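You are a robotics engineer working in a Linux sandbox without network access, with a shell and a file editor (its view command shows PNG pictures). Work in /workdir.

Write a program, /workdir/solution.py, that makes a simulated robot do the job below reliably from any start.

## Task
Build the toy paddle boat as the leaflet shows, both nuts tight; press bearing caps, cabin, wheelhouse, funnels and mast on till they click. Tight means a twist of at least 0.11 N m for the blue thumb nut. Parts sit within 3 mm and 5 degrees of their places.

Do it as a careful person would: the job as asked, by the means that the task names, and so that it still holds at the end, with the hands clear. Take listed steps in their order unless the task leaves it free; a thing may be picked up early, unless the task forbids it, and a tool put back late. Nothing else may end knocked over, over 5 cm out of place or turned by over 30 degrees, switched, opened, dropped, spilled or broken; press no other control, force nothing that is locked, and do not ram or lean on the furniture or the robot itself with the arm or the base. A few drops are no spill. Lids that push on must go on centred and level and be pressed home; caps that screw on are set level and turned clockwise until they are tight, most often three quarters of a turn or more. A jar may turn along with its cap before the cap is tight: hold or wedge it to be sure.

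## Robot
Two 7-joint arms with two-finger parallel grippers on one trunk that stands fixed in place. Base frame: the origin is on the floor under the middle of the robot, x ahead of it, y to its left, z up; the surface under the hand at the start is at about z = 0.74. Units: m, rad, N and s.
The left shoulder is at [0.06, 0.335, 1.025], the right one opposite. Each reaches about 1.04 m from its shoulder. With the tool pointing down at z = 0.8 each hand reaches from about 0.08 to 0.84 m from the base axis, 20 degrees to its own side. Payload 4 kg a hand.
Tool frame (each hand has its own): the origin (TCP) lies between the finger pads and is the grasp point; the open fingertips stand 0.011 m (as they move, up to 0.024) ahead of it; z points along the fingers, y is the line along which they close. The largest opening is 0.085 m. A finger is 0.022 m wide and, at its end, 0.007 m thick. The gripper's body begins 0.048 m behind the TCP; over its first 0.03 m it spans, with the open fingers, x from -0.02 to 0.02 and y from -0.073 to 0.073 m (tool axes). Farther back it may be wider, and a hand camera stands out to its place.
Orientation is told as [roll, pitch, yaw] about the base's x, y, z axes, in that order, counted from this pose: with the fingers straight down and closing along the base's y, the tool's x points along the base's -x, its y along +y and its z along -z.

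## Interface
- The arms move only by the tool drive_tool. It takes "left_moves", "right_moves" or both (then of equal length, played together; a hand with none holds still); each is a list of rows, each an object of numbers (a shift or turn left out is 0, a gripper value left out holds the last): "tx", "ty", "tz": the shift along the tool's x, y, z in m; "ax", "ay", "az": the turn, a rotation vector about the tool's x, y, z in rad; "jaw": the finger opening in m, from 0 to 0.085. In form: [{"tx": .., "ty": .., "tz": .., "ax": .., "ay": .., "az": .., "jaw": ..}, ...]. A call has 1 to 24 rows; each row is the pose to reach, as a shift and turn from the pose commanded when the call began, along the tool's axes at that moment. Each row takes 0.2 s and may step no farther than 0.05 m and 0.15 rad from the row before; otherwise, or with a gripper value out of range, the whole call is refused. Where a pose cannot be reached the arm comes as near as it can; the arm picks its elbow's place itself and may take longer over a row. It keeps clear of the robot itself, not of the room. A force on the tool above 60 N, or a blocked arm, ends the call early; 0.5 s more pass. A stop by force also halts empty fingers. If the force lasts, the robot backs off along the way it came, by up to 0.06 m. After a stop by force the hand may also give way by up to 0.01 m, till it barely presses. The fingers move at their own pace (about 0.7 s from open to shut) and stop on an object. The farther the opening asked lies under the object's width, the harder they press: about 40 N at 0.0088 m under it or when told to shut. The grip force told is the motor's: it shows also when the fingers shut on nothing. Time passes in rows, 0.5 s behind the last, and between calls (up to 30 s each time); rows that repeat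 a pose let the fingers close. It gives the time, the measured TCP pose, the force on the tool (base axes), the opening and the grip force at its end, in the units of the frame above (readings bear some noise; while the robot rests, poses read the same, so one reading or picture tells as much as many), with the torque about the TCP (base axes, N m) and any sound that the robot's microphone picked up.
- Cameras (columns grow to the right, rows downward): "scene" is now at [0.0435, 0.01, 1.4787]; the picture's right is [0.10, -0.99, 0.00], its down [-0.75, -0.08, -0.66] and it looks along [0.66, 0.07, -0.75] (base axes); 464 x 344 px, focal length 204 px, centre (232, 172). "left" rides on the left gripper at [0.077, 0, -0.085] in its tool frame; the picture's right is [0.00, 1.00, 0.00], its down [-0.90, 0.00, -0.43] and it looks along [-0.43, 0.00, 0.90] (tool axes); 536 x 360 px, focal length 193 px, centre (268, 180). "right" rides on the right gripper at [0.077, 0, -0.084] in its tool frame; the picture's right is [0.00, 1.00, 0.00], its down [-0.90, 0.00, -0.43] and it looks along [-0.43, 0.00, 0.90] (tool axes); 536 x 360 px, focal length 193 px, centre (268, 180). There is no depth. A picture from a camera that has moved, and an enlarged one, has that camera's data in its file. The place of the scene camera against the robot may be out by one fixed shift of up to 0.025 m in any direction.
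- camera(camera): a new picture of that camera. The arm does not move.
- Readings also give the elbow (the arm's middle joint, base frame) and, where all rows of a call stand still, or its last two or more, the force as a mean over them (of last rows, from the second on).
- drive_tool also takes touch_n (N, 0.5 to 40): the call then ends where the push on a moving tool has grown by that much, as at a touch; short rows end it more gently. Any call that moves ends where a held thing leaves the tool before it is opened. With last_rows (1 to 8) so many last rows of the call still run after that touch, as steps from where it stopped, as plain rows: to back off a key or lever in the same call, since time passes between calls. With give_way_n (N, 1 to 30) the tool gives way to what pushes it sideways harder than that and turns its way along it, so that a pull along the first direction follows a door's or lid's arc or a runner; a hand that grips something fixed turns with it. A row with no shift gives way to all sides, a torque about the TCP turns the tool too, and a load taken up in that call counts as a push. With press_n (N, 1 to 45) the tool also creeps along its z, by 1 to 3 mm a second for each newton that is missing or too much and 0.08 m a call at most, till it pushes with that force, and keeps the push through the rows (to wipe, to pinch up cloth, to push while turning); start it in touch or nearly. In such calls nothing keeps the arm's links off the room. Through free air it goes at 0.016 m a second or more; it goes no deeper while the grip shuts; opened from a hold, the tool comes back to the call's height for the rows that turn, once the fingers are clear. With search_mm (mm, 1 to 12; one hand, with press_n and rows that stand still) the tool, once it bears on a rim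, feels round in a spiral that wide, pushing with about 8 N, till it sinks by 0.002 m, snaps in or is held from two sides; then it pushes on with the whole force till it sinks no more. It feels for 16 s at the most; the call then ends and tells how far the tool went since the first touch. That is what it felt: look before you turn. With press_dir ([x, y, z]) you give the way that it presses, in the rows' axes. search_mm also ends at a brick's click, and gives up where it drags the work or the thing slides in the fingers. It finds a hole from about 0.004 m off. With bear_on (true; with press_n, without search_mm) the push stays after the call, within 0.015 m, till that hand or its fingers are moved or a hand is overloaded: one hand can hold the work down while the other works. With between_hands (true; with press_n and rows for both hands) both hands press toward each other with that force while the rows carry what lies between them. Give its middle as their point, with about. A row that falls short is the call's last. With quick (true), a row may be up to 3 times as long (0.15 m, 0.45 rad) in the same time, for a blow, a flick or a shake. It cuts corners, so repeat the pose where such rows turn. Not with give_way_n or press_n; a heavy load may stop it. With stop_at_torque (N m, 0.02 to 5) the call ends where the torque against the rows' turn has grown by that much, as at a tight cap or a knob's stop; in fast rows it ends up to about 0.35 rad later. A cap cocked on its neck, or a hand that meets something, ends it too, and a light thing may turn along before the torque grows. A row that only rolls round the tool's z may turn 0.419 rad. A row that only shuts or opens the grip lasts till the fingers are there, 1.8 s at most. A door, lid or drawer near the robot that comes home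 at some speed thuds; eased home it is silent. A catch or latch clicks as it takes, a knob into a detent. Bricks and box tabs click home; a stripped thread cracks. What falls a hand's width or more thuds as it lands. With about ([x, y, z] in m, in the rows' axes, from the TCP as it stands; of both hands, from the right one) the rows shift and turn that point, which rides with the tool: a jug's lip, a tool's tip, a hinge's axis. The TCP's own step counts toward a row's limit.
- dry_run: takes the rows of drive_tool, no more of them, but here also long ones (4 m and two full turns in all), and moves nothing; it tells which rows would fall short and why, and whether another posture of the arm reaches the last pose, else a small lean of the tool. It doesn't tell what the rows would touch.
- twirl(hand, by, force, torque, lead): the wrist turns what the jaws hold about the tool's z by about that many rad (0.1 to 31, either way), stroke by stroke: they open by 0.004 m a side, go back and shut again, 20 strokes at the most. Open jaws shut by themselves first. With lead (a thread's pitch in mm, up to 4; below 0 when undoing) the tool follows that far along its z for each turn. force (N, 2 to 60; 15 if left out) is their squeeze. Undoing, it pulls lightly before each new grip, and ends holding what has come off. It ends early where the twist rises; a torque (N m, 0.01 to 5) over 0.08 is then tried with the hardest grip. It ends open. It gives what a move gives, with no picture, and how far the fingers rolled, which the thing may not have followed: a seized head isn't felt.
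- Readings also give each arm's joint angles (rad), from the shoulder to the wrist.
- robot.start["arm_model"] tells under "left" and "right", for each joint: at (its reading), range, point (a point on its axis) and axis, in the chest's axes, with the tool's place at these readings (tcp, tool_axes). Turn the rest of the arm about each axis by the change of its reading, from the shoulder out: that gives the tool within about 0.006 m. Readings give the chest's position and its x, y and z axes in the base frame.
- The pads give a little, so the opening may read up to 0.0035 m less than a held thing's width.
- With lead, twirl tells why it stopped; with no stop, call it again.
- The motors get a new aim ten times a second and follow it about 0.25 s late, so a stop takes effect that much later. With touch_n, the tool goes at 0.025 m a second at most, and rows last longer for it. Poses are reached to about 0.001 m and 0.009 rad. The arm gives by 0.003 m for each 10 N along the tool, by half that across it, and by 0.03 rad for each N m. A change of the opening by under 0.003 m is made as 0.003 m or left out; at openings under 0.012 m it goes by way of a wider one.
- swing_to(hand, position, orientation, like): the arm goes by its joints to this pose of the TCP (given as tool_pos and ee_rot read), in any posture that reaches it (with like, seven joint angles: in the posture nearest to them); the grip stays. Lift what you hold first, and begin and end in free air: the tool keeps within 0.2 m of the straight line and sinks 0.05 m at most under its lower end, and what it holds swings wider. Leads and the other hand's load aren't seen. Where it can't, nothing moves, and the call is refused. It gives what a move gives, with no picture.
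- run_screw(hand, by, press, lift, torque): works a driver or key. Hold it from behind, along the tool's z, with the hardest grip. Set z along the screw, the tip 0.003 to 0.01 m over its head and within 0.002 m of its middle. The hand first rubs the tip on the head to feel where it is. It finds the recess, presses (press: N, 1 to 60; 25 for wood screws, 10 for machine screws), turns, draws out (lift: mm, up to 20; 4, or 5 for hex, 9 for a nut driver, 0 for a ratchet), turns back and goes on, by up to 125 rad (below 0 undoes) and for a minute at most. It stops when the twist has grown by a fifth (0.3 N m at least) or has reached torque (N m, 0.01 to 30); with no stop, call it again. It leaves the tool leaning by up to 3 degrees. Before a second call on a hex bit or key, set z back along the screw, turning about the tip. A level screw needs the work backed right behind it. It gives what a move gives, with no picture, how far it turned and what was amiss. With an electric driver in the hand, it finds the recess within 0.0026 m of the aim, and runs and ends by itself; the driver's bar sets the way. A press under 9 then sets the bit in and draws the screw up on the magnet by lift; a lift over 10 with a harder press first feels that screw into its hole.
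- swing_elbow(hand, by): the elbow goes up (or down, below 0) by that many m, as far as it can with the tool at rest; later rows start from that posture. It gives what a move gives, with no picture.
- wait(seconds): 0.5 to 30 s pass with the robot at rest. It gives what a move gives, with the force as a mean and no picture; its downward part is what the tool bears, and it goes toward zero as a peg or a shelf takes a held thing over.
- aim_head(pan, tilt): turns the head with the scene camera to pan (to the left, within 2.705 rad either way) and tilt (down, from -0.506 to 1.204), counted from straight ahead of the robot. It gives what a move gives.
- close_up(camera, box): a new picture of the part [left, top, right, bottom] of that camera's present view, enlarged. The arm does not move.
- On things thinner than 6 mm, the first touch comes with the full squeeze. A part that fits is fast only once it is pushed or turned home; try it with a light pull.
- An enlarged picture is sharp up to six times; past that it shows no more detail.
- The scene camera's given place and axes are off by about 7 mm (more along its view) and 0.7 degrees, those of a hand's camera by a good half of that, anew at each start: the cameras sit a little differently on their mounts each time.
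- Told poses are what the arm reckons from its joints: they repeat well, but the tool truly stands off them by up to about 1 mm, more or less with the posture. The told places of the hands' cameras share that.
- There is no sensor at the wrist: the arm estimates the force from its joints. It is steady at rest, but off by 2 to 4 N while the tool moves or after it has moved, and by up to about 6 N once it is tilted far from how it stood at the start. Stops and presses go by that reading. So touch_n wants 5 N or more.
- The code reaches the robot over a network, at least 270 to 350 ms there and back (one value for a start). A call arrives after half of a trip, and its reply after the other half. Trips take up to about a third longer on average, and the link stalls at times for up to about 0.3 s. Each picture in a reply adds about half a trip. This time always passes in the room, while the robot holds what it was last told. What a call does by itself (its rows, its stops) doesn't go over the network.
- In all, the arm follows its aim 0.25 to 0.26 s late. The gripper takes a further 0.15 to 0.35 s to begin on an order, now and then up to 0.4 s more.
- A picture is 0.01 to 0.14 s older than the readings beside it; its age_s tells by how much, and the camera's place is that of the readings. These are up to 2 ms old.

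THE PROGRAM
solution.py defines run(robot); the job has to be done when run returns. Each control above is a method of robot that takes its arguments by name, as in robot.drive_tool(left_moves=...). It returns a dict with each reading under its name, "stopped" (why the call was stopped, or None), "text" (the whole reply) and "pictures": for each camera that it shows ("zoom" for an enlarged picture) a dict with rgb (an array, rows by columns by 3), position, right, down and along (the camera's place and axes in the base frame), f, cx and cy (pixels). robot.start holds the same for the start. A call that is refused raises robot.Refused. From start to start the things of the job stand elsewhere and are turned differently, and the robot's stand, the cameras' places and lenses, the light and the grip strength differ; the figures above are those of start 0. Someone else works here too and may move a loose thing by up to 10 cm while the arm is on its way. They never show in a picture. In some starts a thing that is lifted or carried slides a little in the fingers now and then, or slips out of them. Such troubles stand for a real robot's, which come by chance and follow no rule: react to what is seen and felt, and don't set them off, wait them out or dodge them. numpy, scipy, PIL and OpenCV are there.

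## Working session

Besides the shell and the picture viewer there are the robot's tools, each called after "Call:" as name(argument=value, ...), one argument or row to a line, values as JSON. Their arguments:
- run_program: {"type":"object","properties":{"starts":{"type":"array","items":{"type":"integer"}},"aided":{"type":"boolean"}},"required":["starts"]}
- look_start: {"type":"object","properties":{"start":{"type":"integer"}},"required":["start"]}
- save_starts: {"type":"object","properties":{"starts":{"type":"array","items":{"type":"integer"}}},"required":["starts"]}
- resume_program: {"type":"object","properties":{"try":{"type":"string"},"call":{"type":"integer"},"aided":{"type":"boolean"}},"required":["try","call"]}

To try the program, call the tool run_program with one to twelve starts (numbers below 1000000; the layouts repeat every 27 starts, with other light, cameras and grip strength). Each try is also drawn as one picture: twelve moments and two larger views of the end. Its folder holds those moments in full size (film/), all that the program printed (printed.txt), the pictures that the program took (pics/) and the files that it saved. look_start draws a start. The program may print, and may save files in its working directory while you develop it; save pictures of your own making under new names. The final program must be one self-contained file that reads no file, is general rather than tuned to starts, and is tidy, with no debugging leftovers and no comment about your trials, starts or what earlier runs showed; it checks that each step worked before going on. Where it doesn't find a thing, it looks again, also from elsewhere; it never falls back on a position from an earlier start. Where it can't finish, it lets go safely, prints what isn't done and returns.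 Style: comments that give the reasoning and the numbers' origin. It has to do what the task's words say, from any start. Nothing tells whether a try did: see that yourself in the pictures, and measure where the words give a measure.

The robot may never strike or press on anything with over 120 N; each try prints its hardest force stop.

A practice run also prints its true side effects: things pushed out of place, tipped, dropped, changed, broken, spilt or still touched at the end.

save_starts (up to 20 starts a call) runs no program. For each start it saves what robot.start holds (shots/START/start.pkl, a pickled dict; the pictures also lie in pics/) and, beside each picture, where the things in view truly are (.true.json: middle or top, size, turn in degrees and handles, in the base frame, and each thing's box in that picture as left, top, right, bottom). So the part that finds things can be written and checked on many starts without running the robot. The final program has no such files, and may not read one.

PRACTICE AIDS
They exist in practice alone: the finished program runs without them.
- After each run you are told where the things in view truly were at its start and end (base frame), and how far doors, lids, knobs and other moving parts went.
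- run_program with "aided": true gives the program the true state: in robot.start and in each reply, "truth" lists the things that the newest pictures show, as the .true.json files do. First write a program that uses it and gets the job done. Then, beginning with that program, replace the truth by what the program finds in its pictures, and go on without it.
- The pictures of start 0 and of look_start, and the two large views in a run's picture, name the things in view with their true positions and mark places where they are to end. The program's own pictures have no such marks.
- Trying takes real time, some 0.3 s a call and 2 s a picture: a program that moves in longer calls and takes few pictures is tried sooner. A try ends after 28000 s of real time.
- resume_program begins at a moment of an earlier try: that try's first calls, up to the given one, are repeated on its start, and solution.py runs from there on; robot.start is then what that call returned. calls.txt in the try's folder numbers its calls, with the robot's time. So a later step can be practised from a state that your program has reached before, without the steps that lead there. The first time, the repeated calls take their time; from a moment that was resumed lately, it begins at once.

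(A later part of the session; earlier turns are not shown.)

View /workdir/runs/021_start2/film.png

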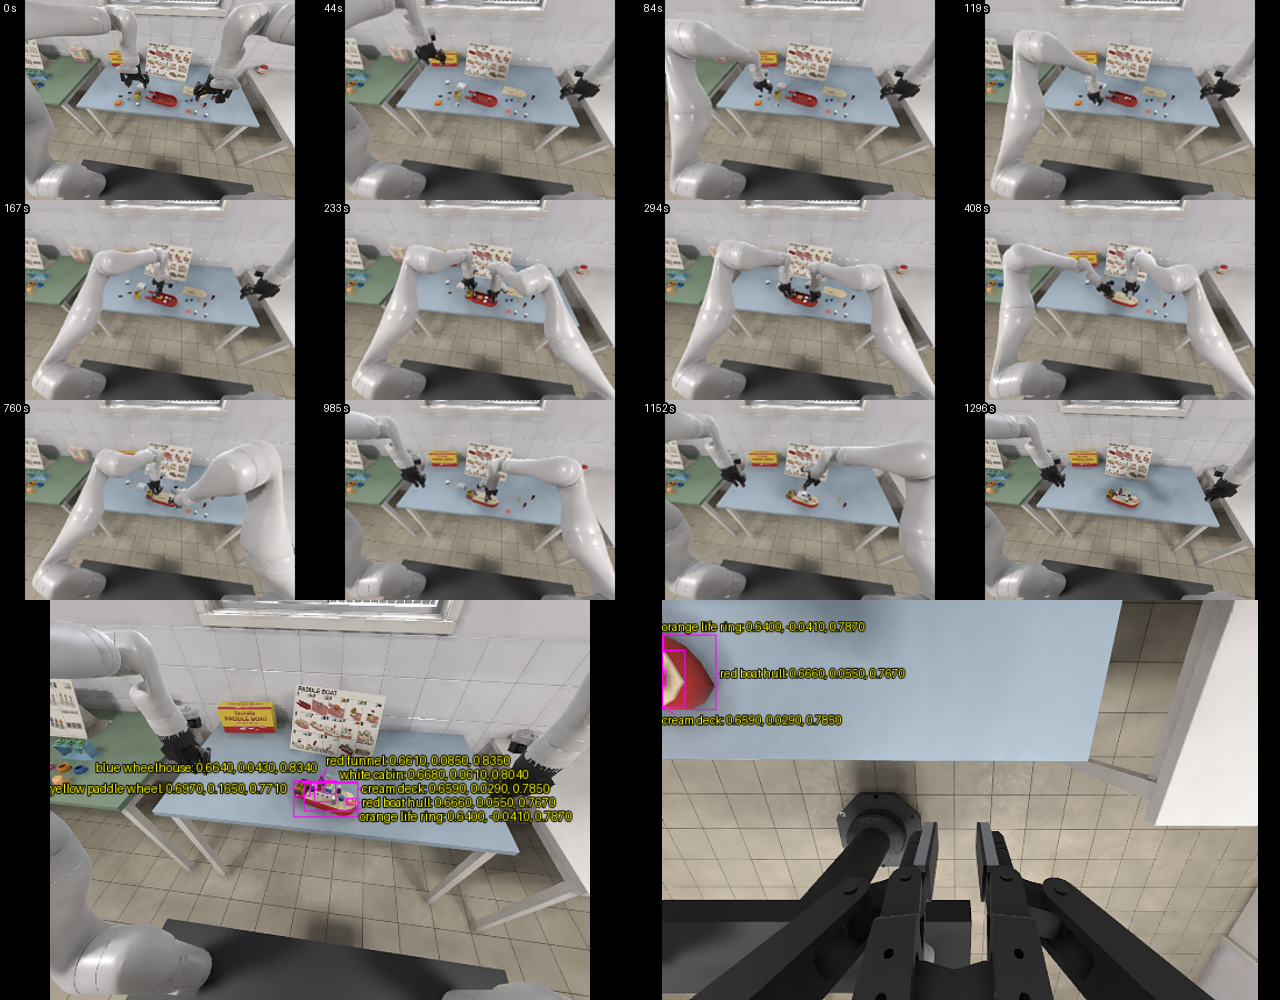

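```bash
cd /workdir && ls && wc -l src/* dev/* tools/* && cat src/10_geometry.py src/20_parts.py
```

```text
__pycache__
dev
pics
runs
shots
solution.py
src
start0
tools
view
   206 src/10_geometry.py
   161 src/20_parts.py
   184 src/30_vision.py
   238 src/40_find.py
   169 src/50_hand.py
   146 src/60_plan.py
   458 src/70_build.py
    41 dev/ba.py
    19 dev/e1.py
    40 dev/e2.py
    22 dev/e3.py
    16 dev/e4.py
    15 dev/e5.py
    10 dev/e6.py
    25 dev/e7.py
    17 dev/e8.py
    56 dev/fingfit.py
    13 dev/full.py
    16 dev/geo.pkl
    76 dev/geofit.py
    61 dev/harness.py
    18 dev/lay.py
    62 dev/lib0.py
    67 dev/models.py
    39 dev/off.py
    21 dev/ortho.py
    19 dev/tfind.py
    22 dev/tplan.py
     6 tools/ed.py
     3 tools/mk.sh
     2 tools/mk0.sh
    11 tools/montage.py
     5 tools/nut.py
     4 tools/res.sh
    18 tools/shots.py
    24 tools/slides.py
  2310 total
from collections import namedtuple
from copy import copy
from functools import cached_property
from itertools import product

import cv2
import numpy as np
from scipy.ndimage import gaussian_filter1d
from scipy.spatial import cKDTree
from scipy.spatial.transform import Rotation

UP = np.array([0.0, 0.0, 1.0])


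# ---------------------------------------------------------------- poses

def pose(at=(0, 0, 0), turn=(0, 0, 0)):
    """A 4 x 4 pose from a place and a rotation vector."""
    T = np.eye(4)
    T[:3, :3] = Rotation.from_rotvec(turn).as_matrix()
    T[:3, 3] = at
    return T


def flat(x=0.0, y=0.0, z=0.0, yaw=0.0):
    """An upright pose."""
    return pose((x, y, z), (0, 0, yaw))


def inv(T):
    out = np.eye(4)
    out[:3, :3] = T[:3, :3].T
    out[:3, 3] = -T[:3, :3].T @ T[:3, 3]
    return out


def apply(T, points):
    return np.asarray(points, float) @ T[:3, :3].T + T[:3, 3]


def turn_of(T):
    return Rotation.from_matrix(T[:3, :3]).as_rotvec()


def yaw_of(T):
    return np.arctan2(T[1, 0], T[0, 0])


def wrap(angle):
    return (angle + np.pi) % (2 * np.pi) - np.pi


def norm(v):
    return np.linalg.norm(v, axis=-1)


def unit(v):
    v = np.asarray(v, float)
    return v / np.maximum(norm(v), 1e-12)[..., None]


def shifted(T, by):
    """The pose T moved by a vector in base axes."""
    return pose(by) @ T


# ---------------------------------------------------------------- shapes

def rectangle(length, width, x=0.0, y=0.0):
    return np.array([[-1, -1], [1, -1], [1, 1], [-1, 1]]) * [length / 2, width / 2] + [x, y]


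class Shape:
    """What a camera and a gripper need to know of a rigid thing.

    edges:  rows of point, tangent, the normals of the two faces that meet there, and whether
            they meet in a crease (if not, the edge shows only as an outline)
    skin:   rows of point, normal and paint, spread over the surface
    solids: convex pieces, as rows of planes, which hide what lies behind them
    """

    def __init__(self, spacing=1.5):
        self.edges, self.skin, self.solids = np.zeros((0, 13)), np.zeros((0, 7)), []
        self.edge_step, self.skin_step = spacing, 2 * spacing

    @cached_property
    def cloud(self):
        """Points all over the finished shape, to keep the hand clear of."""
        return np.vstack([self.edges[:, :3], self.skin[:, :3]])

    def _edge(self, points, tangent, first, second, crease):
        rows = [np.broadcast_to(a, points.shape) for a in (points, tangent, first, second)]
        self.edges = np.vstack([self.edges, np.column_stack(rows + [np.full(len(points), float(crease))])])

    def _line(self, a, b, first, second, crease=True):
        count = max(1, round(norm(b - a) / self.edge_step + 0.013))
        self._edge(a + np.outer((np.arange(count) + 0.5) / count, b - a), unit(b - a), first, second, crease)

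    def _skin(self, points, normals, paint):
        rows = np.column_stack([points, np.broadcast_to(normals, points.shape), np.full(len(points), paint)])
        self.skin = np.vstack([self.skin, rows])

    def _spread(self, low, high):
        count = max(1, round((high - low) / self.skin_step))
        return low + (high - low) * (np.arange(count) + 0.5) / count

    def solid(self, outline, low, high):
        """A convex piece over a counter-clockwise outline that only hides things."""
        outline = np.asarray(outline, float)
        side = unit(np.roll(outline, -1, 0) - outline) @ [[0, -1], [1, 0]]
        planes = np.column_stack([side, np.zeros(len(side)), (side * outline).sum(1)])
        self.solids.append(np.vstack([planes, [0, 0, 1, high], [0, 0, -1, -low]]))
        return self

    def wall(self, outline, low, high, paint, inward=False, rounded=False):
        """The upright faces along an outline, facing out of it or into it; a rounded top has no crease."""
        corners = np.column_stack([outline, np.zeros(len(outline))])
        along = np.roll(corners, -1, 0) - corners
        facing = np.cross(unit(along), UP) * (-1 if inward else 1)
        for k, (a, d, n) in enumerate(zip(corners, along, facing)):
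            self._line(a + high * UP, a + d + high * UP, n, UP, not rounded)
            self._line(a + low * UP, a + d + low * UP, n, -UP)
            self._line(a + low * UP, a + high * UP, n, facing[k - 1], n @ facing[k - 1] < 0.5)
            s, z = np.meshgrid(self._spread(0, norm(d)), self._spread(low, high))
            self._skin(a + np.outer(s, unit(d)) + np.outer(z, UP), n, paint)
        return self

    def face(self, outline, z, paint, normal=UP):
        outline = np.asarray(outline, np.float32)
        (x0, y0), (x1, y1) = outline.min(0), outline.max(0)
        inside = [(x, y, z) for x in self._spread(x0, x1) for y in self._spread(y0, y1)
                  if cv2.pointPolygonTest(outline, (float(x), float(y)), False) > 0]
        self._skin(np.array(inside), normal, paint)
        return self

    def prism(self, outline, low, high, paint, rounded=False):
        self.wall(outline, low, high, paint, rounded=rounded).solid(outline, low, high)
        return self.face(outline, high, paint).face(outline, low, paint, -UP)

    def turned(self, profile, paint, x=0.0, y=0.0, solid=True):
        """A body of revolution; the profile's (radius, height) pairs run up its outside."""
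        profile = np.asarray(profile, float)
        step = np.diff(profile, axis=0)
        facing = unit(step) @ [[0, -1], [1, 0]]
        count = 8 * int(np.clip(round(profile[:, 0].max() / 2 + 0.013), 3, 10))
        angle = (np.arange(count) + 0.5) * 2 * np.pi / count

        def spin(r, z, angles=angle):
            return np.column_stack([r * np.cos(angles), r * np.sin(angles), np.full(len(angles), z)])

        for k in range(1, len(profile) - 1):
            self._edge(spin(*profile[k]) + [x, y, 0], spin(1, 0, angle + np.pi / 2), spin(*facing[k - 1]),
                       spin(*facing[k]), facing[k - 1] @ facing[k] < 0.85)
        for start, d, n in zip(profile, step, facing):
            for r, z in start + np.outer(self._spread(0, norm(d)), unit(d)):
                around = np.linspace(0, 2 * np.pi, max(3, round(2 * np.pi * r / self.skin_step)), False)
                self._skin(spin(r, z, around) + [x, y, 0], spin(*n, around), paint)
            if abs(d[1]) > 1.2:
                lines = max(1, round(norm(d) / self.edge_step + 0.013))
                for r, z in start + np.outer((np.arange(lines) + 0.5) / lines, d):
                    self._edge(spin(r, z) + [x, y, 0], spin(*unit(d)), spin(*n, angle - np.pi / count),
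                               spin(*n, angle + np.pi / count), False)
            if solid and d[1] > 0:
                sides = spin(*n, np.arange(16) * np.pi / 8)
                planes = np.column_stack([sides, n @ start * 0.985 + 0.015 * n[1] * start[1] + sides @ [x, y, 0]])
                self.solids.append(np.vstack([planes, [0, 0, 1, start[1] + d[1]], [0, 0, -1, -start[1]]]))
        return self

    def peg(self, radius, low, high, paint, x=0.0, y=0.0, chamfer=0.0):
        top = [(radius, high - chamfer), (radius - chamfer, high)] if chamfer else [(radius, high)]
        return self.turned([(0, low), (radius, low)] + top + [(0, high)], paint, x, y)

    def add(self, other, T=np.eye(4), solids_only=False):
        """Take in another shape that stands at pose T."""
        R, at = T[:3, :3], T[:3, 3]
        self.solids += [np.column_stack([s[:, :3] @ R.T, s[:, 3] + s[:, :3] @ R.T @ at]) for s in other.solids]
        if not solids_only:
            edges, skin = other.edges.copy(), other.skin.copy()
            edges[:, :12] = (edges[:, :12].reshape(-1, 3) @ R.T).reshape(-1, 12)
            skin[:, :6] = (skin[:, :6].reshape(-1, 3) @ R.T).reshape(-1, 6)
            edges[:, :3] += at
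            skin[:, :3] += at
            self.edges, self.skin = np.vstack([self.edges, edges]), np.vstack([self.skin, skin])
        return self

    def hides(self, points, eye, margin=-0.15):
        """Which points lie behind this shape, grown by margin, as seen from eye."""
        if not self.solids or not len(points):
            return np.zeros(len(points), bool)
        planes = np.vstack(self.solids).astype(np.float32)
        first = np.cumsum([0] + [len(s) for s in self.solids[:-1]])
        out = points.astype(np.float32) @ planes[:, :3].T - planes[:, 3] - np.float32(margin)
        rate = (eye - points).astype(np.float32) @ planes[:, :3].T
        rate[np.abs(rate) < 1e-6] = 1e-6
        t = -out / rate
        enter = np.maximum.reduceat(np.where(rate < 0, t, 0), first, axis=1)
        leave = np.minimum.reduceat(np.where(rate > 0, t, 1), first, axis=1)
        return (np.maximum(enter, 0) < np.minimum(leave, 1)).any(1)

    def edges_seen(self, eye):
        """Indices of the edge rows that show from eye."""
        e = self.edges
        view = eye - e[:, :3]
        first, second = (view * e[:, 6:9]).sum(1) > 0, (view * e[:, 9:12]).sum(1) > 0
        rows = np.flatnonzero((first != second) | (first & second & (e[:, 12] > 0)))
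        return rows[~self.hides(e[rows, :3], eye)]


# ---------------------------------------------------------------- the kit

# All sizes of the kit were measured in enlarged pictures from three sides. A part's origin is
# the middle of its underside and its x points to the bow; the hull shares the deck's origin.
PAINTS = RED, ORANGE, YELLOW, CREAM, WHITE, BLUE, BLACK, GREEN, PURPLE, STEEL, ANY = range(11)

PLAN = np.array([(-104.5, -48), (50.5, -48), (70.6, -42), (88.5, -27), (104.5, 0),
                 (88.5, 27), (70.6, 42), (50.5, 48), (-104.5, 48)])
RIM, FLOOR, DECK_TOP = 38.0, 4.0, 3.0
STUDS = (36.7, -89.7)
AXLE_X, ARM_Y = -141.95, 35.0
BLOCK_X = -33.6


def hull_shape():
    side = unit(np.roll(PLAN, -1, 0) - PLAN) @ [[0, -1], [1, 0]]
    before = np.roll(side, 1, 0)
    inner = PLAN - 2.9 * (side + before) / (1 + (side * before).sum(1))[:, None]
    s = Shape().wall(PLAN, 0, RIM, RED).wall(inner, FLOOR, RIM, RED, inward=True)
    s.solid(PLAN, 0, FLOOR).face(inner, FLOOR, RED)
    for k in range(len(PLAN)):
        s.solid([PLAN[k - 1], PLAN[k], inner[k], inner[k - 1]], 0, RIM)
    for x in STUDS:
        s.peg(6, FLOOR, RIM, RED, x).peg(3, RIM, 53.9, WHITE, x, chamfer=0.6)
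    s.wall(rectangle(43.2, 37.2, -45.5), FLOOR, 10.9, RED, inward=True)
    s.wall(rectangle(47.8, 41.8, -45.5), FLOOR, 10.9, RED)
    for sign in (-1, 1):
        s.turned([(14.7, FLOOR), (14.7, 9.9), (12.5, 9.9), (12.5, FLOOR)], RED, 4.6, 22 * sign, solid=False)
        y = ARM_Y * sign
        for a, b in ((-159.5, AXLE_X - 3.75), (AXLE_X + 3.75, -104.5)):
            s.prism(rectangle(b - a, 11.8, (a + b) / 2, y), 14.4, 37.8, RED)
        s.solid(rectangle(9.5, 12.2, AXLE_X, y), 14.4, 28)
        for x in (AXLE_X - 10, AXLE_X + 10):
            s.peg(2.15, 37.8, 43.2, RED, x, y)
    return s


def deck_shape():
    s = Shape().prism(PLAN, 0, DECK_TOP, CREAM).prism(rectangle(61.9, 45.9, BLOCK_X), DECK_TOP, 12.9, CREAM)
    for x in STUDS:
        s.turned([(4.5, DECK_TOP), (3.5, DECK_TOP), (3.5, 2)], ANY, x, solid=False)
    for y in (-31, 31):
        s.peg(3.9, DECK_TOP, 11.1, CREAM, 15.5, y, chamfer=0.8)
    return s.peg(7, DECK_TOP, 13.6, CREAM, 72.7, chamfer=0.8)


def wheel_shape():
    """The wheel lying on its rims; the paddles only hide things, for they may stand at any angle."""
    half = Shape().peg(26.9, 21.5, 24.2, YELLOW).peg(7, 24.2, 27.3, YELLOW).peg(3, 27.3, 39.7, WHITE)
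    core = Shape().peg(21, 0, 21.5, YELLOW)
    core.solids = Shape().peg(26, 0, 21.5, YELLOW).solids
    core.edges = core.edges[:0]
    half.add(core)
    return Shape().add(half, pose((0, 0, 26.6), (np.pi / 2, 0, 0))).add(half, pose((0, 0, 26.6), (-np.pi / 2, 0, 0)))


def cabin_shape():
    s = Shape().prism(rectangle(67.9, 51.9), 0, 33, WHITE).prism(rectangle(13.6, 15.6, 17), 33, 41.1, WHITE)
    porthole = Shape().turned([(4.9, -0.1), (4.9, 0.1), (0, 0.1)], ANY, solid=False)
    for sign in (-1, 1):
        s.peg(5.95, 33, 42.4, WHITE, -21.2, 14.1 * sign, chamfer=0.8)
        for x in (-20.3, -0.2, 19.9):
            s.add(porthole, pose((x, 25.95 * sign, 17.9), (-sign * np.pi / 2, 0, 0)))
    return s


def wheelhouse_shape():
    s = Shape().prism(rectangle(25.9, 32), 0, 24.8, BLUE).prism(rectangle(31.9, 37.9, 1), 24.8, 27, WHITE)
    return s.peg(3, 27, 35, WHITE, -3, chamfer=0.6)


def sailor_shape(paint):
    s = Shape().turned([(0, 0), (8.7, 0), (8.7, 10.5), (8, 18.6), (3.9, 21.4)], paint)
    s.turned([(3.9, 21.4), (6.9, 26.1), (6.9, 31.3)], ANY)
    return s.turned([(6.9, 31.3), (8, 31.3), (8, 34.3), (0, 35.5)], WHITE)


def ring_shape():
    s = Shape().turned([(9.4, 0), (14, 0), (17, 3), (17, 6.9), (14, 9.9), (9.4, 9.9), (7.5, 8), (7.5, 1.9),
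                        (9.4, 0)], ORANGE, solid=False)
    for angle in np.arange(12) * np.pi / 6:
        s.add(Shape().solid(rectangle(6, 7, 11.5), 0, 9), flat(0, 0, 0, angle))
    return s


def funnel_shape():
    s = Shape().turned([(0, 0), (9.4, 0), (9.4, 30)], RED)
    return s.turned([(9.4, 30), (10.4, 30), (10.4, 37.9), (6.3, 37.9), (6.3, 36.9)], BLACK)


def mast_shape():
    s = Shape().turned([(0, 0), (9.1, 0), (9.1, 8.5), (3.85, 12.6), (3.85, 38.7)], YELLOW)
    return s.turned([(3.85, 38.7), (6, 41.8), (6, 44.8), (4, 46.9), (0, 46.9)], GREEN)


SHAPES = {
    "hull": hull_shape(),
    "weight": Shape().turned([(0, 0), (11, 0), (12, 1), (12, 19), (11, 20), (0, 20)], STEEL),
    "float": Shape().prism(rectangle(41.4, 35.5), 0.3, 27.6, ORANGE),
    "wheel": wheel_shape(),
    "cap": Shape().prism(rectangle(29.5, 11.25), 0.37, 11.63, BLACK, rounded=True),
    "deck": deck_shape(),
    "nut": Shape().turned([(0, 0), (10.7, 0), (10.7, 12.7), (9.6, 16.7), (0, 18)], BLUE),
    "purple sailor": sailor_shape(PURPLE),
    "green sailor": sailor_shape(GREEN),
    "ring": ring_shape(),
    "cabin": cabin_shape(),
    "wheelhouse": wheelhouse_shape(),
    "funnel": funnel_shape(),
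    "mast": mast_shape(),
}

# The leaflet is an A3 sheet that leans back by 0.48 rad; its origin is the middle of its foot.
LEAFLET = Shape(6).add(Shape(6).prism(rectangle(300, 420, 150), -1, 0, ANY), pose(turn=(0, 0.48 - np.pi / 2, 0)))


# ---------------------------------------------------------------- the gripper

def tip_ahead(width):
    """How far the fingertips stand ahead of the TCP: they swing on a 36.9 x 43.6 mm link."""
    return 10.9 + np.sqrt(36.9 ** 2 + 43.6 ** 2 - (36.9 - (85.4 - width) / 2) ** 2) - 43.6


def pads_shape(width):
    """The finger pads in the tool frame: 22 x 37.5 mm with round tips, rubber on a grey plate."""
    angle = np.linspace(0, np.pi / 2, 5)
    corner = np.column_stack([6.2 + 4.8 * np.cos(angle), 4.8 * np.sin(angle) - 4.8])
    outline = np.vstack([[(-11, -37.45), (11, -37.45)], corner, corner[::-1] * [-1, 1]])
    pad = Shape().wall(outline, -1.55, 0, BLACK).wall(outline, -6.6, -1.55, ANY).solid(outline, -6.6, 0)
    pad.solid(rectangle(27, 40, 0, -61.5), -14, -1)
    T = pose((0, width / 2 + 0.05, tip_ahead(width)), (np.pi / 2, 0, 0))
    return Shape().add(pad, T).add(pad, flat(0, 0, 0, np.pi) @ T)


def gripper_boxes(width):
    """Boxes (low corner, high corner) in the tool frame that hold the whole hand."""
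    y, z = width / 2, tip_ahead(width)
    finger = [((-11, y, z - 38), (11, y + 7, z - 3)),           # pad
              ((-9, y, z - 3), (9, y + 7, z)),                  # its round tip
              ((-8, y + 7, z - 38), (8, y + 13, z - 7)),        # bracket
              ((-14, y, z - 56), (14, y + 18, z - 37)),         # knuckle
              ((-14, y + 18, z - 58), (14, y + 32, z - 42)),    # end of the outer link
              ((-20, 0, -100), (20, 73, z - 56))]               # links
    boxes = finger + [((x0, -y1, z0), (x1, -y0, z1)) for (x0, y0, z0), (x1, y1, z1) in finger]
    boxes += [((-20, -40, -80), (20, 40, -48)),                 # palm
              ((-42, -45, -135), (42, 45, -75)),                # body
              ((-50, -52, -330), (75, 52, -130)),               # wrist
              ((56, -24, -125), (108, 24, -70))]                # camera
    return np.array(boxes, float)


def gripper_shape(width):
    """The hand as its own camera sees it, as something that hides the view."""
    s, y, z = Shape(), width / 2, tip_ahead(width)
    for low, high in gripper_boxes(width)[:4]:
        s.solid(rectangle(*(high - low)[:2], *((high + low) / 2)[:2]), low[2], high[2])
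    links = [(-58, 4), (z - 46, y + 1), (z - 47, y + 31), (z - 58, y + 33), (-75, 60), (-100, 60), (-100, 4)]
    s.add(Shape().solid(cv2.convexHull(np.float32(links))[:, 0], -19, 19), pose(turn=(0, -np.pi / 2, 0)))
    return Shape().add(s).add(s, flat(yaw=np.pi)).solid(rectangle(40, 60), -100, -53)
```

```bash
cd /workdir && cat src/70_build.py
```

```text
# ---------------------------------------------------------------- building

# The leaflet's steps: the part, the part it goes on, its place in that one's frame, how far it
# slides over its peg or into its pocket, how it is fastened, and how far over its place it
# comes to rest before that.
Step = namedtuple("Step", "kind on place travel fit rest", defaults=[0.0])
STEPS = [
    Step("weight", "hull", flat(4.6, 22, FLOOR), 6, "set"),
    Step("weight", "hull", flat(4.6, -22, FLOOR), 6, "set"),
    Step("float", "hull", flat(-45.5, 0, FLOOR), 7, "set"),
    Step("wheel", "hull", flat(AXLE_X, 0, 31 - 26.6), 10, "set"),
    Step("cap", "hull", flat(AXLE_X, ARM_Y, 37.8), 5.5, "click", 0.5),
    Step("cap", "hull", flat(AXLE_X, -ARM_Y, 37.8), 5.5, "click", 0.5),
    Step("deck", "hull", flat(0, 0, RIM), 16, "set"),
    Step("nut", "deck", flat(STUDS[0], 0, DECK_TOP), 13, "screw", 6.0),
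    Step("nut", "deck", flat(STUDS[1], 0, DECK_TOP), 13, "screw", 6.0),
    Step("purple sailor", "deck", flat(15.5, 31, DECK_TOP), 8, "set"),
    Step("green sailor", "deck", flat(15.5, -31, DECK_TOP), 8, "set"),
    Step("ring", "deck", flat(72.7, 0, DECK_TOP), 10.5, "set"),
    Step("cabin", "deck", flat(BLOCK_X, 0, DECK_TOP), 10, "click", 1.0),
    Step("wheelhouse", "cabin", flat(17, 0, 33), 8, "click", 1.0),
    Step("funnel", "cabin", flat(-21.2, 14.1, 33), 9.5, "click", 1.0),
    Step("funnel", "cabin", flat(-21.2, -14.1, 33), 9.5, "click", 1.0),
    Step("mast", "wheelhouse", flat(-3, 0, 27), 8, "click", 1.0),
]
TIGHT = 0.2     # N m: the 0.11 asked for, and a margin for the wrist's estimate


class Builder:
    def __init__(self, robot):
        self.robot = robot
        self.hands = [Hand(robot, "left"), Hand(robot, "right")]
        self.table = None
        self.fitted = [("hull", np.eye(4))]     # kind and place in the boat's frame

    def other(self, hand):
        return self.hands[hand.sign > 0]

    # ------------------------------------------------------------ looking round

    def get_ready(self):
        """Calibrate both cameras and find the leaflet, the hull and the deck."""
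        views = []
        for hand in self.hands:
            hand.move(tool_pose((700, 260 * hand.sign, 1030), 0, 0.55), jaw=85)
            if hand.calibrate() < 0.7:
                raise Trouble(f"the {hand.side} camera doesn't show its fingers")
            hand.set_jaw(85)
            views.append(hand.look())
        self.table = Table(find_leaflet(views))
        for hand, view in zip(self.hands, views):
            self.table.update(view, ("hull", "deck"))
            hand.table_tint = view.table_tint
            self.park(hand)

    def missing(self, kinds):
        return [kind for kind in kinds if len(self.table.of_kind(kind)) < self.table.left[kind]]

    def survey(self, kinds=KINDS):
        """Look the table over, strip by strip, till these kinds have all been found."""
        if not self.missing(kinds): return  # dev
        left, right = self.hands
        for hand, y, strips in ((left, 330, (370,)), (left, 120, (130,)), (right, -90, (-280, -60)),
                                (right, -330, (-280, -60)), (left, 400, (130, 480)), (left, 100, (370,))):
            if not self.missing(kinds):
                break
            self.use(hand)
            self.travel(hand, tool_pose((600, y, 1110), 0, 0.28), jaw=85)
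            self.table.update(hand.look(), self.missing(("hull", "deck")))
            for strip, x in product(strips, (625, 835)):
                self.table.update(hand.look([(x - 125, strip - 190, TABLE_Z), (x + 125, strip + 190, TABLE_Z)]))
        note("survey", self.missing(KINDS), " ".join("%s:%.2f(%d,%d)" % (t.kind[:6], t.score, *t.at[:2]) for t in self.table.things))

    def find(self, kind):
        self.survey(["hull", kind])
        if not self.table.of_kind(kind):
            raise Trouble(f"the {kind} is not to be seen")
        return self.table.of_kind(kind)

    @property
    def boat(self):
        if self.missing(["hull"]):
            raise Trouble("the hull is not to be seen")
        return self.table.of_kind("hull")[0]

    def place_of(self, step):
        """Where a step's part belongs, in the boat's frame."""
        return next(T for kind, T in self.fitted if kind == step.on) @ step.place

    def hiders(self, hand, picture):
        """Both hands and the held part, as things that block a picture."""
        other = self.other(hand)
        more = Shape().add(gripper_shape(other.width), other.T)
        if hand.load:
            more.add(hand.load.shape, hand.T @ hand.load.T, solids_only=True)
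        return [picture.hand, more]

    def locate_boat(self, hand):
        """Measure the boat's pose afresh; it shifts a little with every push."""
        boat = self.boat
        picture = hand.look(boat.points)
        blockers = self.hiders(hand, picture)
        starts = (boat.T, settle(boat.shape, 2 * np.pi, boat.T, picture, blockers, 8))
        seen = max((refine(boat.shape, Guess(T, (2, 2, 0.3, 0.002, 0.002, 0.02)), picture, blockers) for T in starts),
                   key=lambda guess: guess.support)
        note("boat", seen.support, seen.at, yaw_of(seen.T), seen.at - boat.at, turn_of(seen.T)[:2] * 1000)
        trace(picture, boat.shape, seen.T, blockers)
        if seen.support < 0.55:
            raise Trouble("the boat is not where it was")
        boat.T = flat(*seen.at[:2], TABLE_Z, yaw_of(seen.T))

    def locate_fitted(self, hand, picture, kind, place, spread):
        """Fit one of the boat's parts in a picture, starting from its place on the boat."""
        rest = Shape()
        for other, T in self.fitted:
            if other != kind or norm(T[:3, 3] - place[:3, 3]) > 10:
                rest.add(SHAPES[other], self.boat.T @ T, solids_only=True)
        blockers = self.hiders(hand, picture) + [rest]
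        guess = Guess(self.boat.T @ place, spread[:5] + (spread[5] if KINDS[kind].period else 1e-4,))
        start = hunt(SHAPES[kind], [guess.T], grid(*((2 * s, 0.7) for s in spread[:3])), picture, blockers, 0.7)
        seen = refine(SHAPES[kind], guess, picture, blockers, start)
        note("fitted", kind, seen.support, seen.at - guess.at, turn_of(seen.T @ inv(guess.T)) * 1000)
        trace(picture, SHAPES[kind], seen.T, blockers)
        return seen

    # ------------------------------------------------------------ moving

    def park(self, hand):
        if hand.at[1] * hand.sign < 420 or hand.at[0] > 540:
            self.travel(hand, tool_pose((520, 430 * hand.sign, 1010), 0, 0.1))

    def use(self, hand):
        """Get the other hand out of this one's way."""
        self.park(self.other(hand))

    def travel(self, hand, T, jaw=None):
        """Go up, over whatever stands on the way, and down to T."""
        start, points = hand.T, self.table.points()
        way = T[:2, 3] - start[:2, 3]
        along = np.clip((points[:, :2] - start[:2, 3]) @ way / max(way @ way, 1), 0, 1)
        passed = points[norm(points[:, :2] - start[:2, 3] - np.outer(along, way)) < 125]
        hang = 27.0     # of the fingertips below the TCP
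        if hand.load:
            hang = max(hang, *(P[2, 3] - apply(P, hand.load.points)[:, 2].min() for P in (start, T)))
        level = passed[:, 2].max(initial=TABLE_Z) + hang + 14
        if start[2, 3] < level - 3:
            hand.move(shifted(start, (0, 0, level - start[2, 3])))
        over = shifted(T, (0, 0, max(0, level - T[2, 3])))
        leaflet = self.table.leaflet.points
        if min(clearance(P, 85, leaflet, 20) for P in hand.line(over, 30)) < 8:
            for P in (hand.T, over):
                hand.move(shifted(P, (min(0, 640 - P[0, 3]), 0, 0)))
        hand.move(over, jaw)
        if over[2, 3] > T[2, 3] + 1:
            hand.move(T)

    def over_boat(self, hand, T):
        """T, raised till the hand and its load clear the boat wherever that stands."""
        lowest = apply(T, hand.load.points)[:, 2].min() if hand.load else T[2, 3] - 27
        return shifted(T, (0, 0, max(30, self.boat.points[:, 2].max() + 14 - lowest)))

    def hold_boat(self, hand, spots, busy):
        """Bear down on one of these spots of the boat, well clear of the other hand's poses."""
        points, leaflet = self.table.points(), self.table.leaflet.points
        busy = np.vstack([hand_points(T, 45) for T in busy])

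        def cost(T):
            gap = min(clearance(shifted(T, (0, 0, up)), 0, busy, 60) for up in (0, 40, 80))
            return stance_cost(hand, T, 0, points, leaflet) + 4 * norm(T[:2, 2]) + 200 / gap if gap > 12 else np.inf

        T = min((self.boat.T @ grip_pose(Grip(0, None, (x, y, z + 5), z + 3), turn, tilt)
                 for (x, y, z), turn, tilt in product(spots, ROUND, TILTS[::2])), key=cost)
        note("hold", hand.side, cost(T), apply(inv(self.boat.T), T[:3, 3]), "yaw", yaw_of(T), "tilt", norm(T[:2, 2]))
        if not np.isfinite(cost(T)):
            raise Trouble(f"the {hand.side} hand finds no room to hold the boat")
        self.travel(hand, shifted(T, (0, 0, 60)), jaw=0)
        hand.move(shifted(T, (0, 0, 4)))
        if not hand.creep(shifted(T, (0, 0, -9)), 5) or hand.at[2] > T[2, 3] + 1:
            raise Trouble("the holding hand did not land on the boat")
        hand.press(20, bear_on=True)

    def unhold(self, hand):
        hand.move(shifted(hand.T, (0, 0, 70)))
        self.park(hand)

    # ------------------------------------------------------------ taking a part

    def inspect(self, hand, thing):
        """Look round a thing from close by; False if it or a neighbour has been moved."""
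        before = [t for t in self.table.things if norm(t.at - thing.at) < 110]
        self.table.update(hand.look(thing.at + grid((110, 110), (110, 110))))
        after = [t for t in self.table.things if norm(t.at - thing.at) < 100]
        if thing not in after or any(all(norm(t.at - b.at) > 5 for b in before) for t in after):
            note("changed", thing.kind, thing in after, [(t.kind, round(float(t.score), 2), t.at[:2].round().tolist()) for t in after if t not in before])
            return False
        picture = hand.look(thing.points)
        blockers = self.table.blockers(picture, thing.at, [t for t in self.table.things if t is not thing])
        seen = []
        # Front and back of the cabin and the wheelhouse differ only in white pegs on white roofs.
        for turn in (0, np.pi) if thing.kind in ("cabin", "wheelhouse") else (0,):
            T = settle(thing.shape, KINDS[thing.kind].period, thing.T @ flat(yaw=turn), picture, blockers, 4)
            _, pixels, normals = picture.edges(thing.shape, T, blockers)
            strength, offsets = picture.profiles(pixels, normals, 3)
            faint = (strength * (np.abs(offsets) < 1.5)).max(1)
            seen.append(((faint / (faint + 2)).mean(), T))
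        note("inspect", thing.kind, [(round(float(s), 3), T[:3, 3] - thing.at, round(float(yaw_of(T)), 2)) for s, T in seen])
        heading, thing.T = yaw_of(thing.T), max(seen, key=lambda s: s[0])[1]
        trace(picture, thing.shape, thing.T, blockers)
        return abs(wrap(yaw_of(thing.T) - heading)) < 0.2

    def grasp(self, plan):
        """From over a thing, come down and close the fingers on it."""
        hand, thing, grip = plan.hand, plan.thing, plan.grip
        T = thing.T @ plan.take
        points = self.table.points()
        top = points[norm(points[:, :2] - T[:2, 3]) < grip.width / 2 + 30, 2].max()
        hand.move(shifted(T, (0, 0, max(top + 5 - thing.at[2] - grip.low, 5))), plan.opening)
        if hand.creep(T, 7, step=4):
            raise Trouble(f"the fingers met something on their way down to the {thing.kind}")
        hand.set_jaw(max(grip.width - 11, 0))
        if not -3 < hand.width - grip.width < 2 or hand.squeeze < 8:
            raise Trouble(f"the fingers did not close on the {thing.kind}")

    def take(self, kind, goal):
        """Pick up a part of this kind so that it can be set at the goal; gives the plan."""
        for _ in range(8):
            things = self.find(kind)
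            plans = [plan_move(self.hands, thing, goal(), self.table) for thing in things]
            plan, relay = min(filter(None, plans), key=lambda p: p.cost, default=None), None
            if not plan:
                plan, relay = next(filter(None, (plan_relay(self.hands, t, goal(), self.table) for t in things)),
                                   (None, None))
            if not plan:
                raise Trouble(f"no hand can bring the {kind} to its place")
            hand, thing = plan.hand, plan.thing
            note("plan", kind, hand.side, plan.cost, plan.grip.width, plan.opening, "tilt", norm(plan.take[:2, 2]), "yaw", yaw_of(thing.T @ plan.take), yaw_of(goal() @ plan.put), "relay", relay is not None)
            self.use(hand)
            self.travel(hand, shifted(thing.T @ plan.take, (0, 0, 70)), jaw=max(plan.opening, 60))
            if not self.inspect(hand, thing):
                continue
            self.grasp(plan)
            self.table.things.remove(thing)
            # The jaws centre the part; the table still tells its height.
            held = inv(hand.T) @ thing.T
            held[1, 3] = inv(plan.take)[1, 3]
            hand.load, hand.home = Thing(kind, thing.shape, held), thing.T
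            self.measure_load(hand, hand.look(self.near_load(hand)), (1.0, 0.4, 0.15, 0.004, 0.004, 0.015))
            # From here on the part counts as held the way it is to be put down.
            turn = plan.take @ inv(plan.put)
            hand.load.T, hand.home = hand.load.T @ turn, hand.home @ turn
            if relay is None:
                return plan
            self.set_down(hand, relay)
        raise Trouble(f"the {kind} doesn't stay where it was seen")

    def near_load(self, hand, room=7):
        points = apply(hand.T, hand.load.points)
        return np.vstack([points + room, points - room])

    def measure_load(self, hand, picture, spread):
        """Fit the held part's pose; the spread is along the heading, the jaws and the vertical."""
        load = hand.load
        axes = flat(yaw=yaw_of(hand.T))[:3, :3]
        spin = spread[5] if KINDS[load.kind].period else 1e-4
        T = hand.T @ load.T
        seen = refine(load.shape, Guess(T, spread[:5] + (spin,), axes), picture)
        note("load", load.kind, seen.support, (seen.at - T[:3, 3]) @ axes, turn_of(seen.T @ inv(T)) @ axes * 1000, np.sqrt(np.diag(seen.cov))[:3])
        if seen.support < 0.55:     # it may have slid along the pads or swivelled between them
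            pads = hand.T @ pose((0, 0, tip_ahead(hand.width) - 6))
            poses = [pads @ pose(turn=(0, turn, 0)) @ inv(pads) @ T for turn in np.arange(-6, 7) * 0.05]
            start = hunt(load.shape, poses, grid((8, 0.8), (0, 1), (8, 0.8)) @ axes.T, picture, step=0.8)
            seen = refine(load.shape, Guess(start, (2, 0.3, 2, 0.004, 0.05, spin), axes), picture)
            note("slid", load.kind, seen.support, (seen.at - T[:3, 3]) @ axes, turn_of(seen.T @ inv(T)) @ axes * 1000, np.sqrt(np.diag(seen.cov))[:3])
        trace(picture, load.shape, seen.T, None)
        if seen.support < 0.55:
            raise Trouble(f"the {load.kind} is not in the fingers as it should be")
        load.T = inv(hand.T) @ seen.T

    def let_go(self, hand):
        hand.set_jaw(hand.width + 5)
        hand.load = None
        hand.move(shifted(hand.T, (0, 0, 45)))

    def set_down(self, hand, T):
        """Put the held part on the table at T."""
        load = hand.load
        down = T @ inv(load.T)
        self.travel(hand, shifted(down, (0, 0, 12)))
        hand.creep(shifted(down, (0, 0, -4)), 5)
        self.table.things.append(Thing(load.kind, load.shape, T, Table.SURE))
        self.let_go(hand)

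    def shift_boat(self):
        """Slide the boat nearer if an upright hand can hardly reach one of its studs."""
        boat = self.find("hull")[0]
        note("spare", stud_reach(self.hands, boat.T))
        if stud_reach(self.hands, boat.T).min() > 35:
            return
        berth = plan_berth(self.hands, boat, self.table)
        note("berth", berth[:3, 3], yaw_of(berth), stud_reach(self.hands, berth))
        if stud_reach(self.hands, berth).min() < stud_reach(self.hands, boat.T).min() + 10:
            return
        plan = plan_move(self.hands, boat, berth, self.table, None if self.table.left["deck"] else DECKED_HULL_GRIPS)
        if not plan:
            return
        hand = plan.hand
        self.use(hand)
        self.travel(hand, self.over_boat(hand, boat.T @ plan.take), jaw=60)
        self.locate_boat(hand)
        self.grasp(plan)
        hand.move(berth @ inv(boat.T) @ hand.aim, step=8)
        boat.T = berth
        self.let_go(hand)
        self.locate_boat(hand)

    # ------------------------------------------------------------ fitting a part

    def aim(self, hand, step):
        """From a close look, the tool pose that puts the held part in its place."""
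        place = self.place_of(step)
        seat = apply(self.boat.T @ place, grid((18, 18), (18, 18)))
        picture = hand.look(np.vstack([self.near_load(hand), seat]))
        self.measure_load(hand, picture, (0.2, 0.15, 0.6, 0.004, 0.004, 0.004))
        base = self.locate_fitted(hand, picture, step.on, place @ inv(step.place), (0.7, 0.7, 0.15, 0.001, 0.001, 0.005))
        return base.T @ step.place @ inv(hand.load.T)

    def lower(self, hand, step, seated):
        """Ease the part over its peg or into its pocket; True once it has gone down all the way."""
        hand.sound = ""
        hand.move(shifted(seated, (0, 0, step.travel + 14)))
        hand.move(shifted(seated, (0, 0, step.travel + 3)))
        note("off", hand.at - seated[:3, 3], turn_of(hand.T @ inv(seated)) * 1000)
        touched = hand.creep(shifted(seated, (0, 0, -4)), 5)
        note("depth", step.kind, touched, hand.at - seated[:3, 3])
        if touched and hand.at[2] - seated[2, 3] > step.rest + 2.5:
            hand.press(9, search_mm=3)
            hand.press(2)
            note("search", step.kind, hand.at - seated[:3, 3])
        return touched and hand.at[2] - seated[2, 3] <= step.rest + 2.5

    def press_home(self, hand, step, seated):
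        """Press harder and harder; True once the part clicks, False if it skids off instead."""
        start = hand.at
        for force in (10, 16, 23, 30, 38, 45):
            if hand.clicked or norm((hand.at - start)[:2]) > 2.5 or hand.at[2] < seated[2, 3] - 3:
                break
            hand.press(force)
            note("press", step.kind, force, hand.at - seated[:3, 3], hand.clicked)
        hand.press(2)
        return hand.clicked

    def fit(self, step):
        """Bring a part, put it in its place, and press it home if it is one that clicks."""
        place = self.place_of(step)
        hand = self.take(step.kind, lambda: self.boat.T @ place).hand
        holder = None

        def view(height, back=0):
            T = shifted(self.boat.T @ place @ inv(hand.load.T), (0, 0, height))
            return shifted(T, -back * unit(T[:3, 0] * (1, 1, 0)))

        # The part hides its place unless it is held back; the deck does so even from close by.
        back = 90 if step.kind == "deck" else 0
        self.travel(hand, self.over_boat(hand, view(0, back or 45)))
        self.locate_boat(hand)
        hand.move(self.over_boat(hand, view(0, back)))
        if step.kind == "cap":      # the stern's arms overhang, so a push on them would tip the hull
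            holder = self.other(hand)
            self.hold_boat(holder, [(68, 0, FLOOR)], [view(0), hand.T])
        for _ in range(3):
            hand.move(view(step.travel + 22, back))
            seated = self.aim(hand, step)
            if self.lower(hand, step, seated) and (step.fit != "click" or self.press_home(hand, step, seated)):
                break
            hand.move(self.over_boat(hand, shifted(hand.T, (0, 0, seated[2, 3] - hand.at[2]))))
            hand.move(self.over_boat(hand, view(0, back)))
            self.locate_boat(hand)
        else:
            raise Trouble(f"the {step.kind} doesn't go into its place")
        self.let_go(hand)
        if holder:
            self.unhold(holder)
        place = shifted(place, (0, 0, step.rest)) if step.fit == "screw" else place
        picture = hand.look(apply(self.boat.T @ place, SHAPES[step.kind].cloud * 1.3))
        self.locate_fitted(hand, picture, step.kind, place, (1.5, 1.5, 1.0, 0.02, 0.02, 0.02))
        self.fitted.append((step.kind, self.place_of(step)))
        self.table.left[step.kind] -= 1
        self.boat.shape = self.table.shapes["hull"] = Shape().add(self.boat.shape).add(SHAPES[step.kind], self.place_of(step))

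    def tighten(self, step):
        """Run a nut down with the hand on its side of the boat while the other one holds the boat."""
        self.shift_boat()
        place, grip = self.place_of(step), GRIPS["nut"][0]
        side = (self.boat.T @ place)[1, 3] - apply(self.boat.T, (np.mean(STUDS), 0, 0))[1]
        hand = self.hands[int(side < 0)]

        def stance(at):
            # The strokes run clockwise from here, so the camera stays on the side away from the other hand.
            T = grip_pose(grip, hand.outward(flat(*at)) + 1.05 + 1.3 * hand.sign)
            return shifted(T, at)

        self.use(hand)
        self.travel(hand, self.over_boat(hand, stance((self.boat.T @ place)[:3, 3])), jaw=40)
        self.locate_boat(hand)
        T = stance((self.boat.T @ place)[:3, 3])
        spots = [(-92, -28), (-92, 28)] if place[0, 3] > 0 else [(70, -24), (70, 24), (91, 0)]
        self.hold_boat(self.other(hand), [(x, y, RIM + DECK_TOP) for x, y in spots],
                       [T @ pose((0, 0, -up), (0, 0, roll)) for roll in np.linspace(0, 2.7, 7) for up in (0, 30)])
        height = step.rest
        for _ in range(10):
            hand.move(shifted(T, (0, 0, 20)), jaw=grip.width + 10)
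            picture = hand.look(apply(self.boat.T @ place, grid((22, 22), (22, 22), (20, 20))))
            nut = self.locate_fitted(hand, picture, "nut", shifted(place, (0, 0, height)), (1.5, 1.5, 1.5, 0.004, 0.004, 0))
            height = nut.at[2] - (self.boat.T @ place)[2, 3]
            T = stance(nut.at)
            if hand.creep(T, 7, step=4):
                raise Trouble("the fingers met something on their way down to the nut")
            reply = self.robot.twirl(hand=hand.side, by=15, force=15, torque=TIGHT, lead=1)
            hand.read(reply)
            note("twirl", height, reply["fingers rolled"], hand.at - T[:3, 3], yaw_of(T), yaw_of(hand.T))
            hand.move(shifted(hand.T, (0, 0, 20)))
            if hand.stopped is None and "rose" in str(reply["stopped"]) and reply["fingers rolled"] < 0.3 and height < 1.2:
                self.unhold(self.other(hand))
                return
            height = max(0, height - reply["fingers rolled"] / (2 * np.pi))
        raise Trouble("the nut does not get tight")

    # ------------------------------------------------------------ the whole job

    def recover(self):
        """Free both hands, putting back what they hold, and forget what was seen."""
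        for hand in self.hands:
            hand.set_jaw(None)
            if hand.load and hand.squeeze > 8 and hand.width > 5:
                hand.move(shifted(hand.T, (0, 0, 25)))
                self.set_down(hand, hand.home)
            elif hand.at[2] < 950:
                hand.load = None
                if hand.width > 2:
                    hand.set_jaw(hand.width + 4)
                hand.move(shifted(hand.T, (0, 0, 70)))
        for hand in self.hands:
            self.park(hand)
        self.table.things = []
        self.survey()

    def persist(self, action, *arguments):
        for attempts_left in reversed(range(4)):
            try:
                return action(*arguments)
            except Trouble as trouble:
                note("TROUBLE", trouble)
                if not attempts_left:
                    raise
                print(f"Trying again: {trouble}.")
                self.recover()
```

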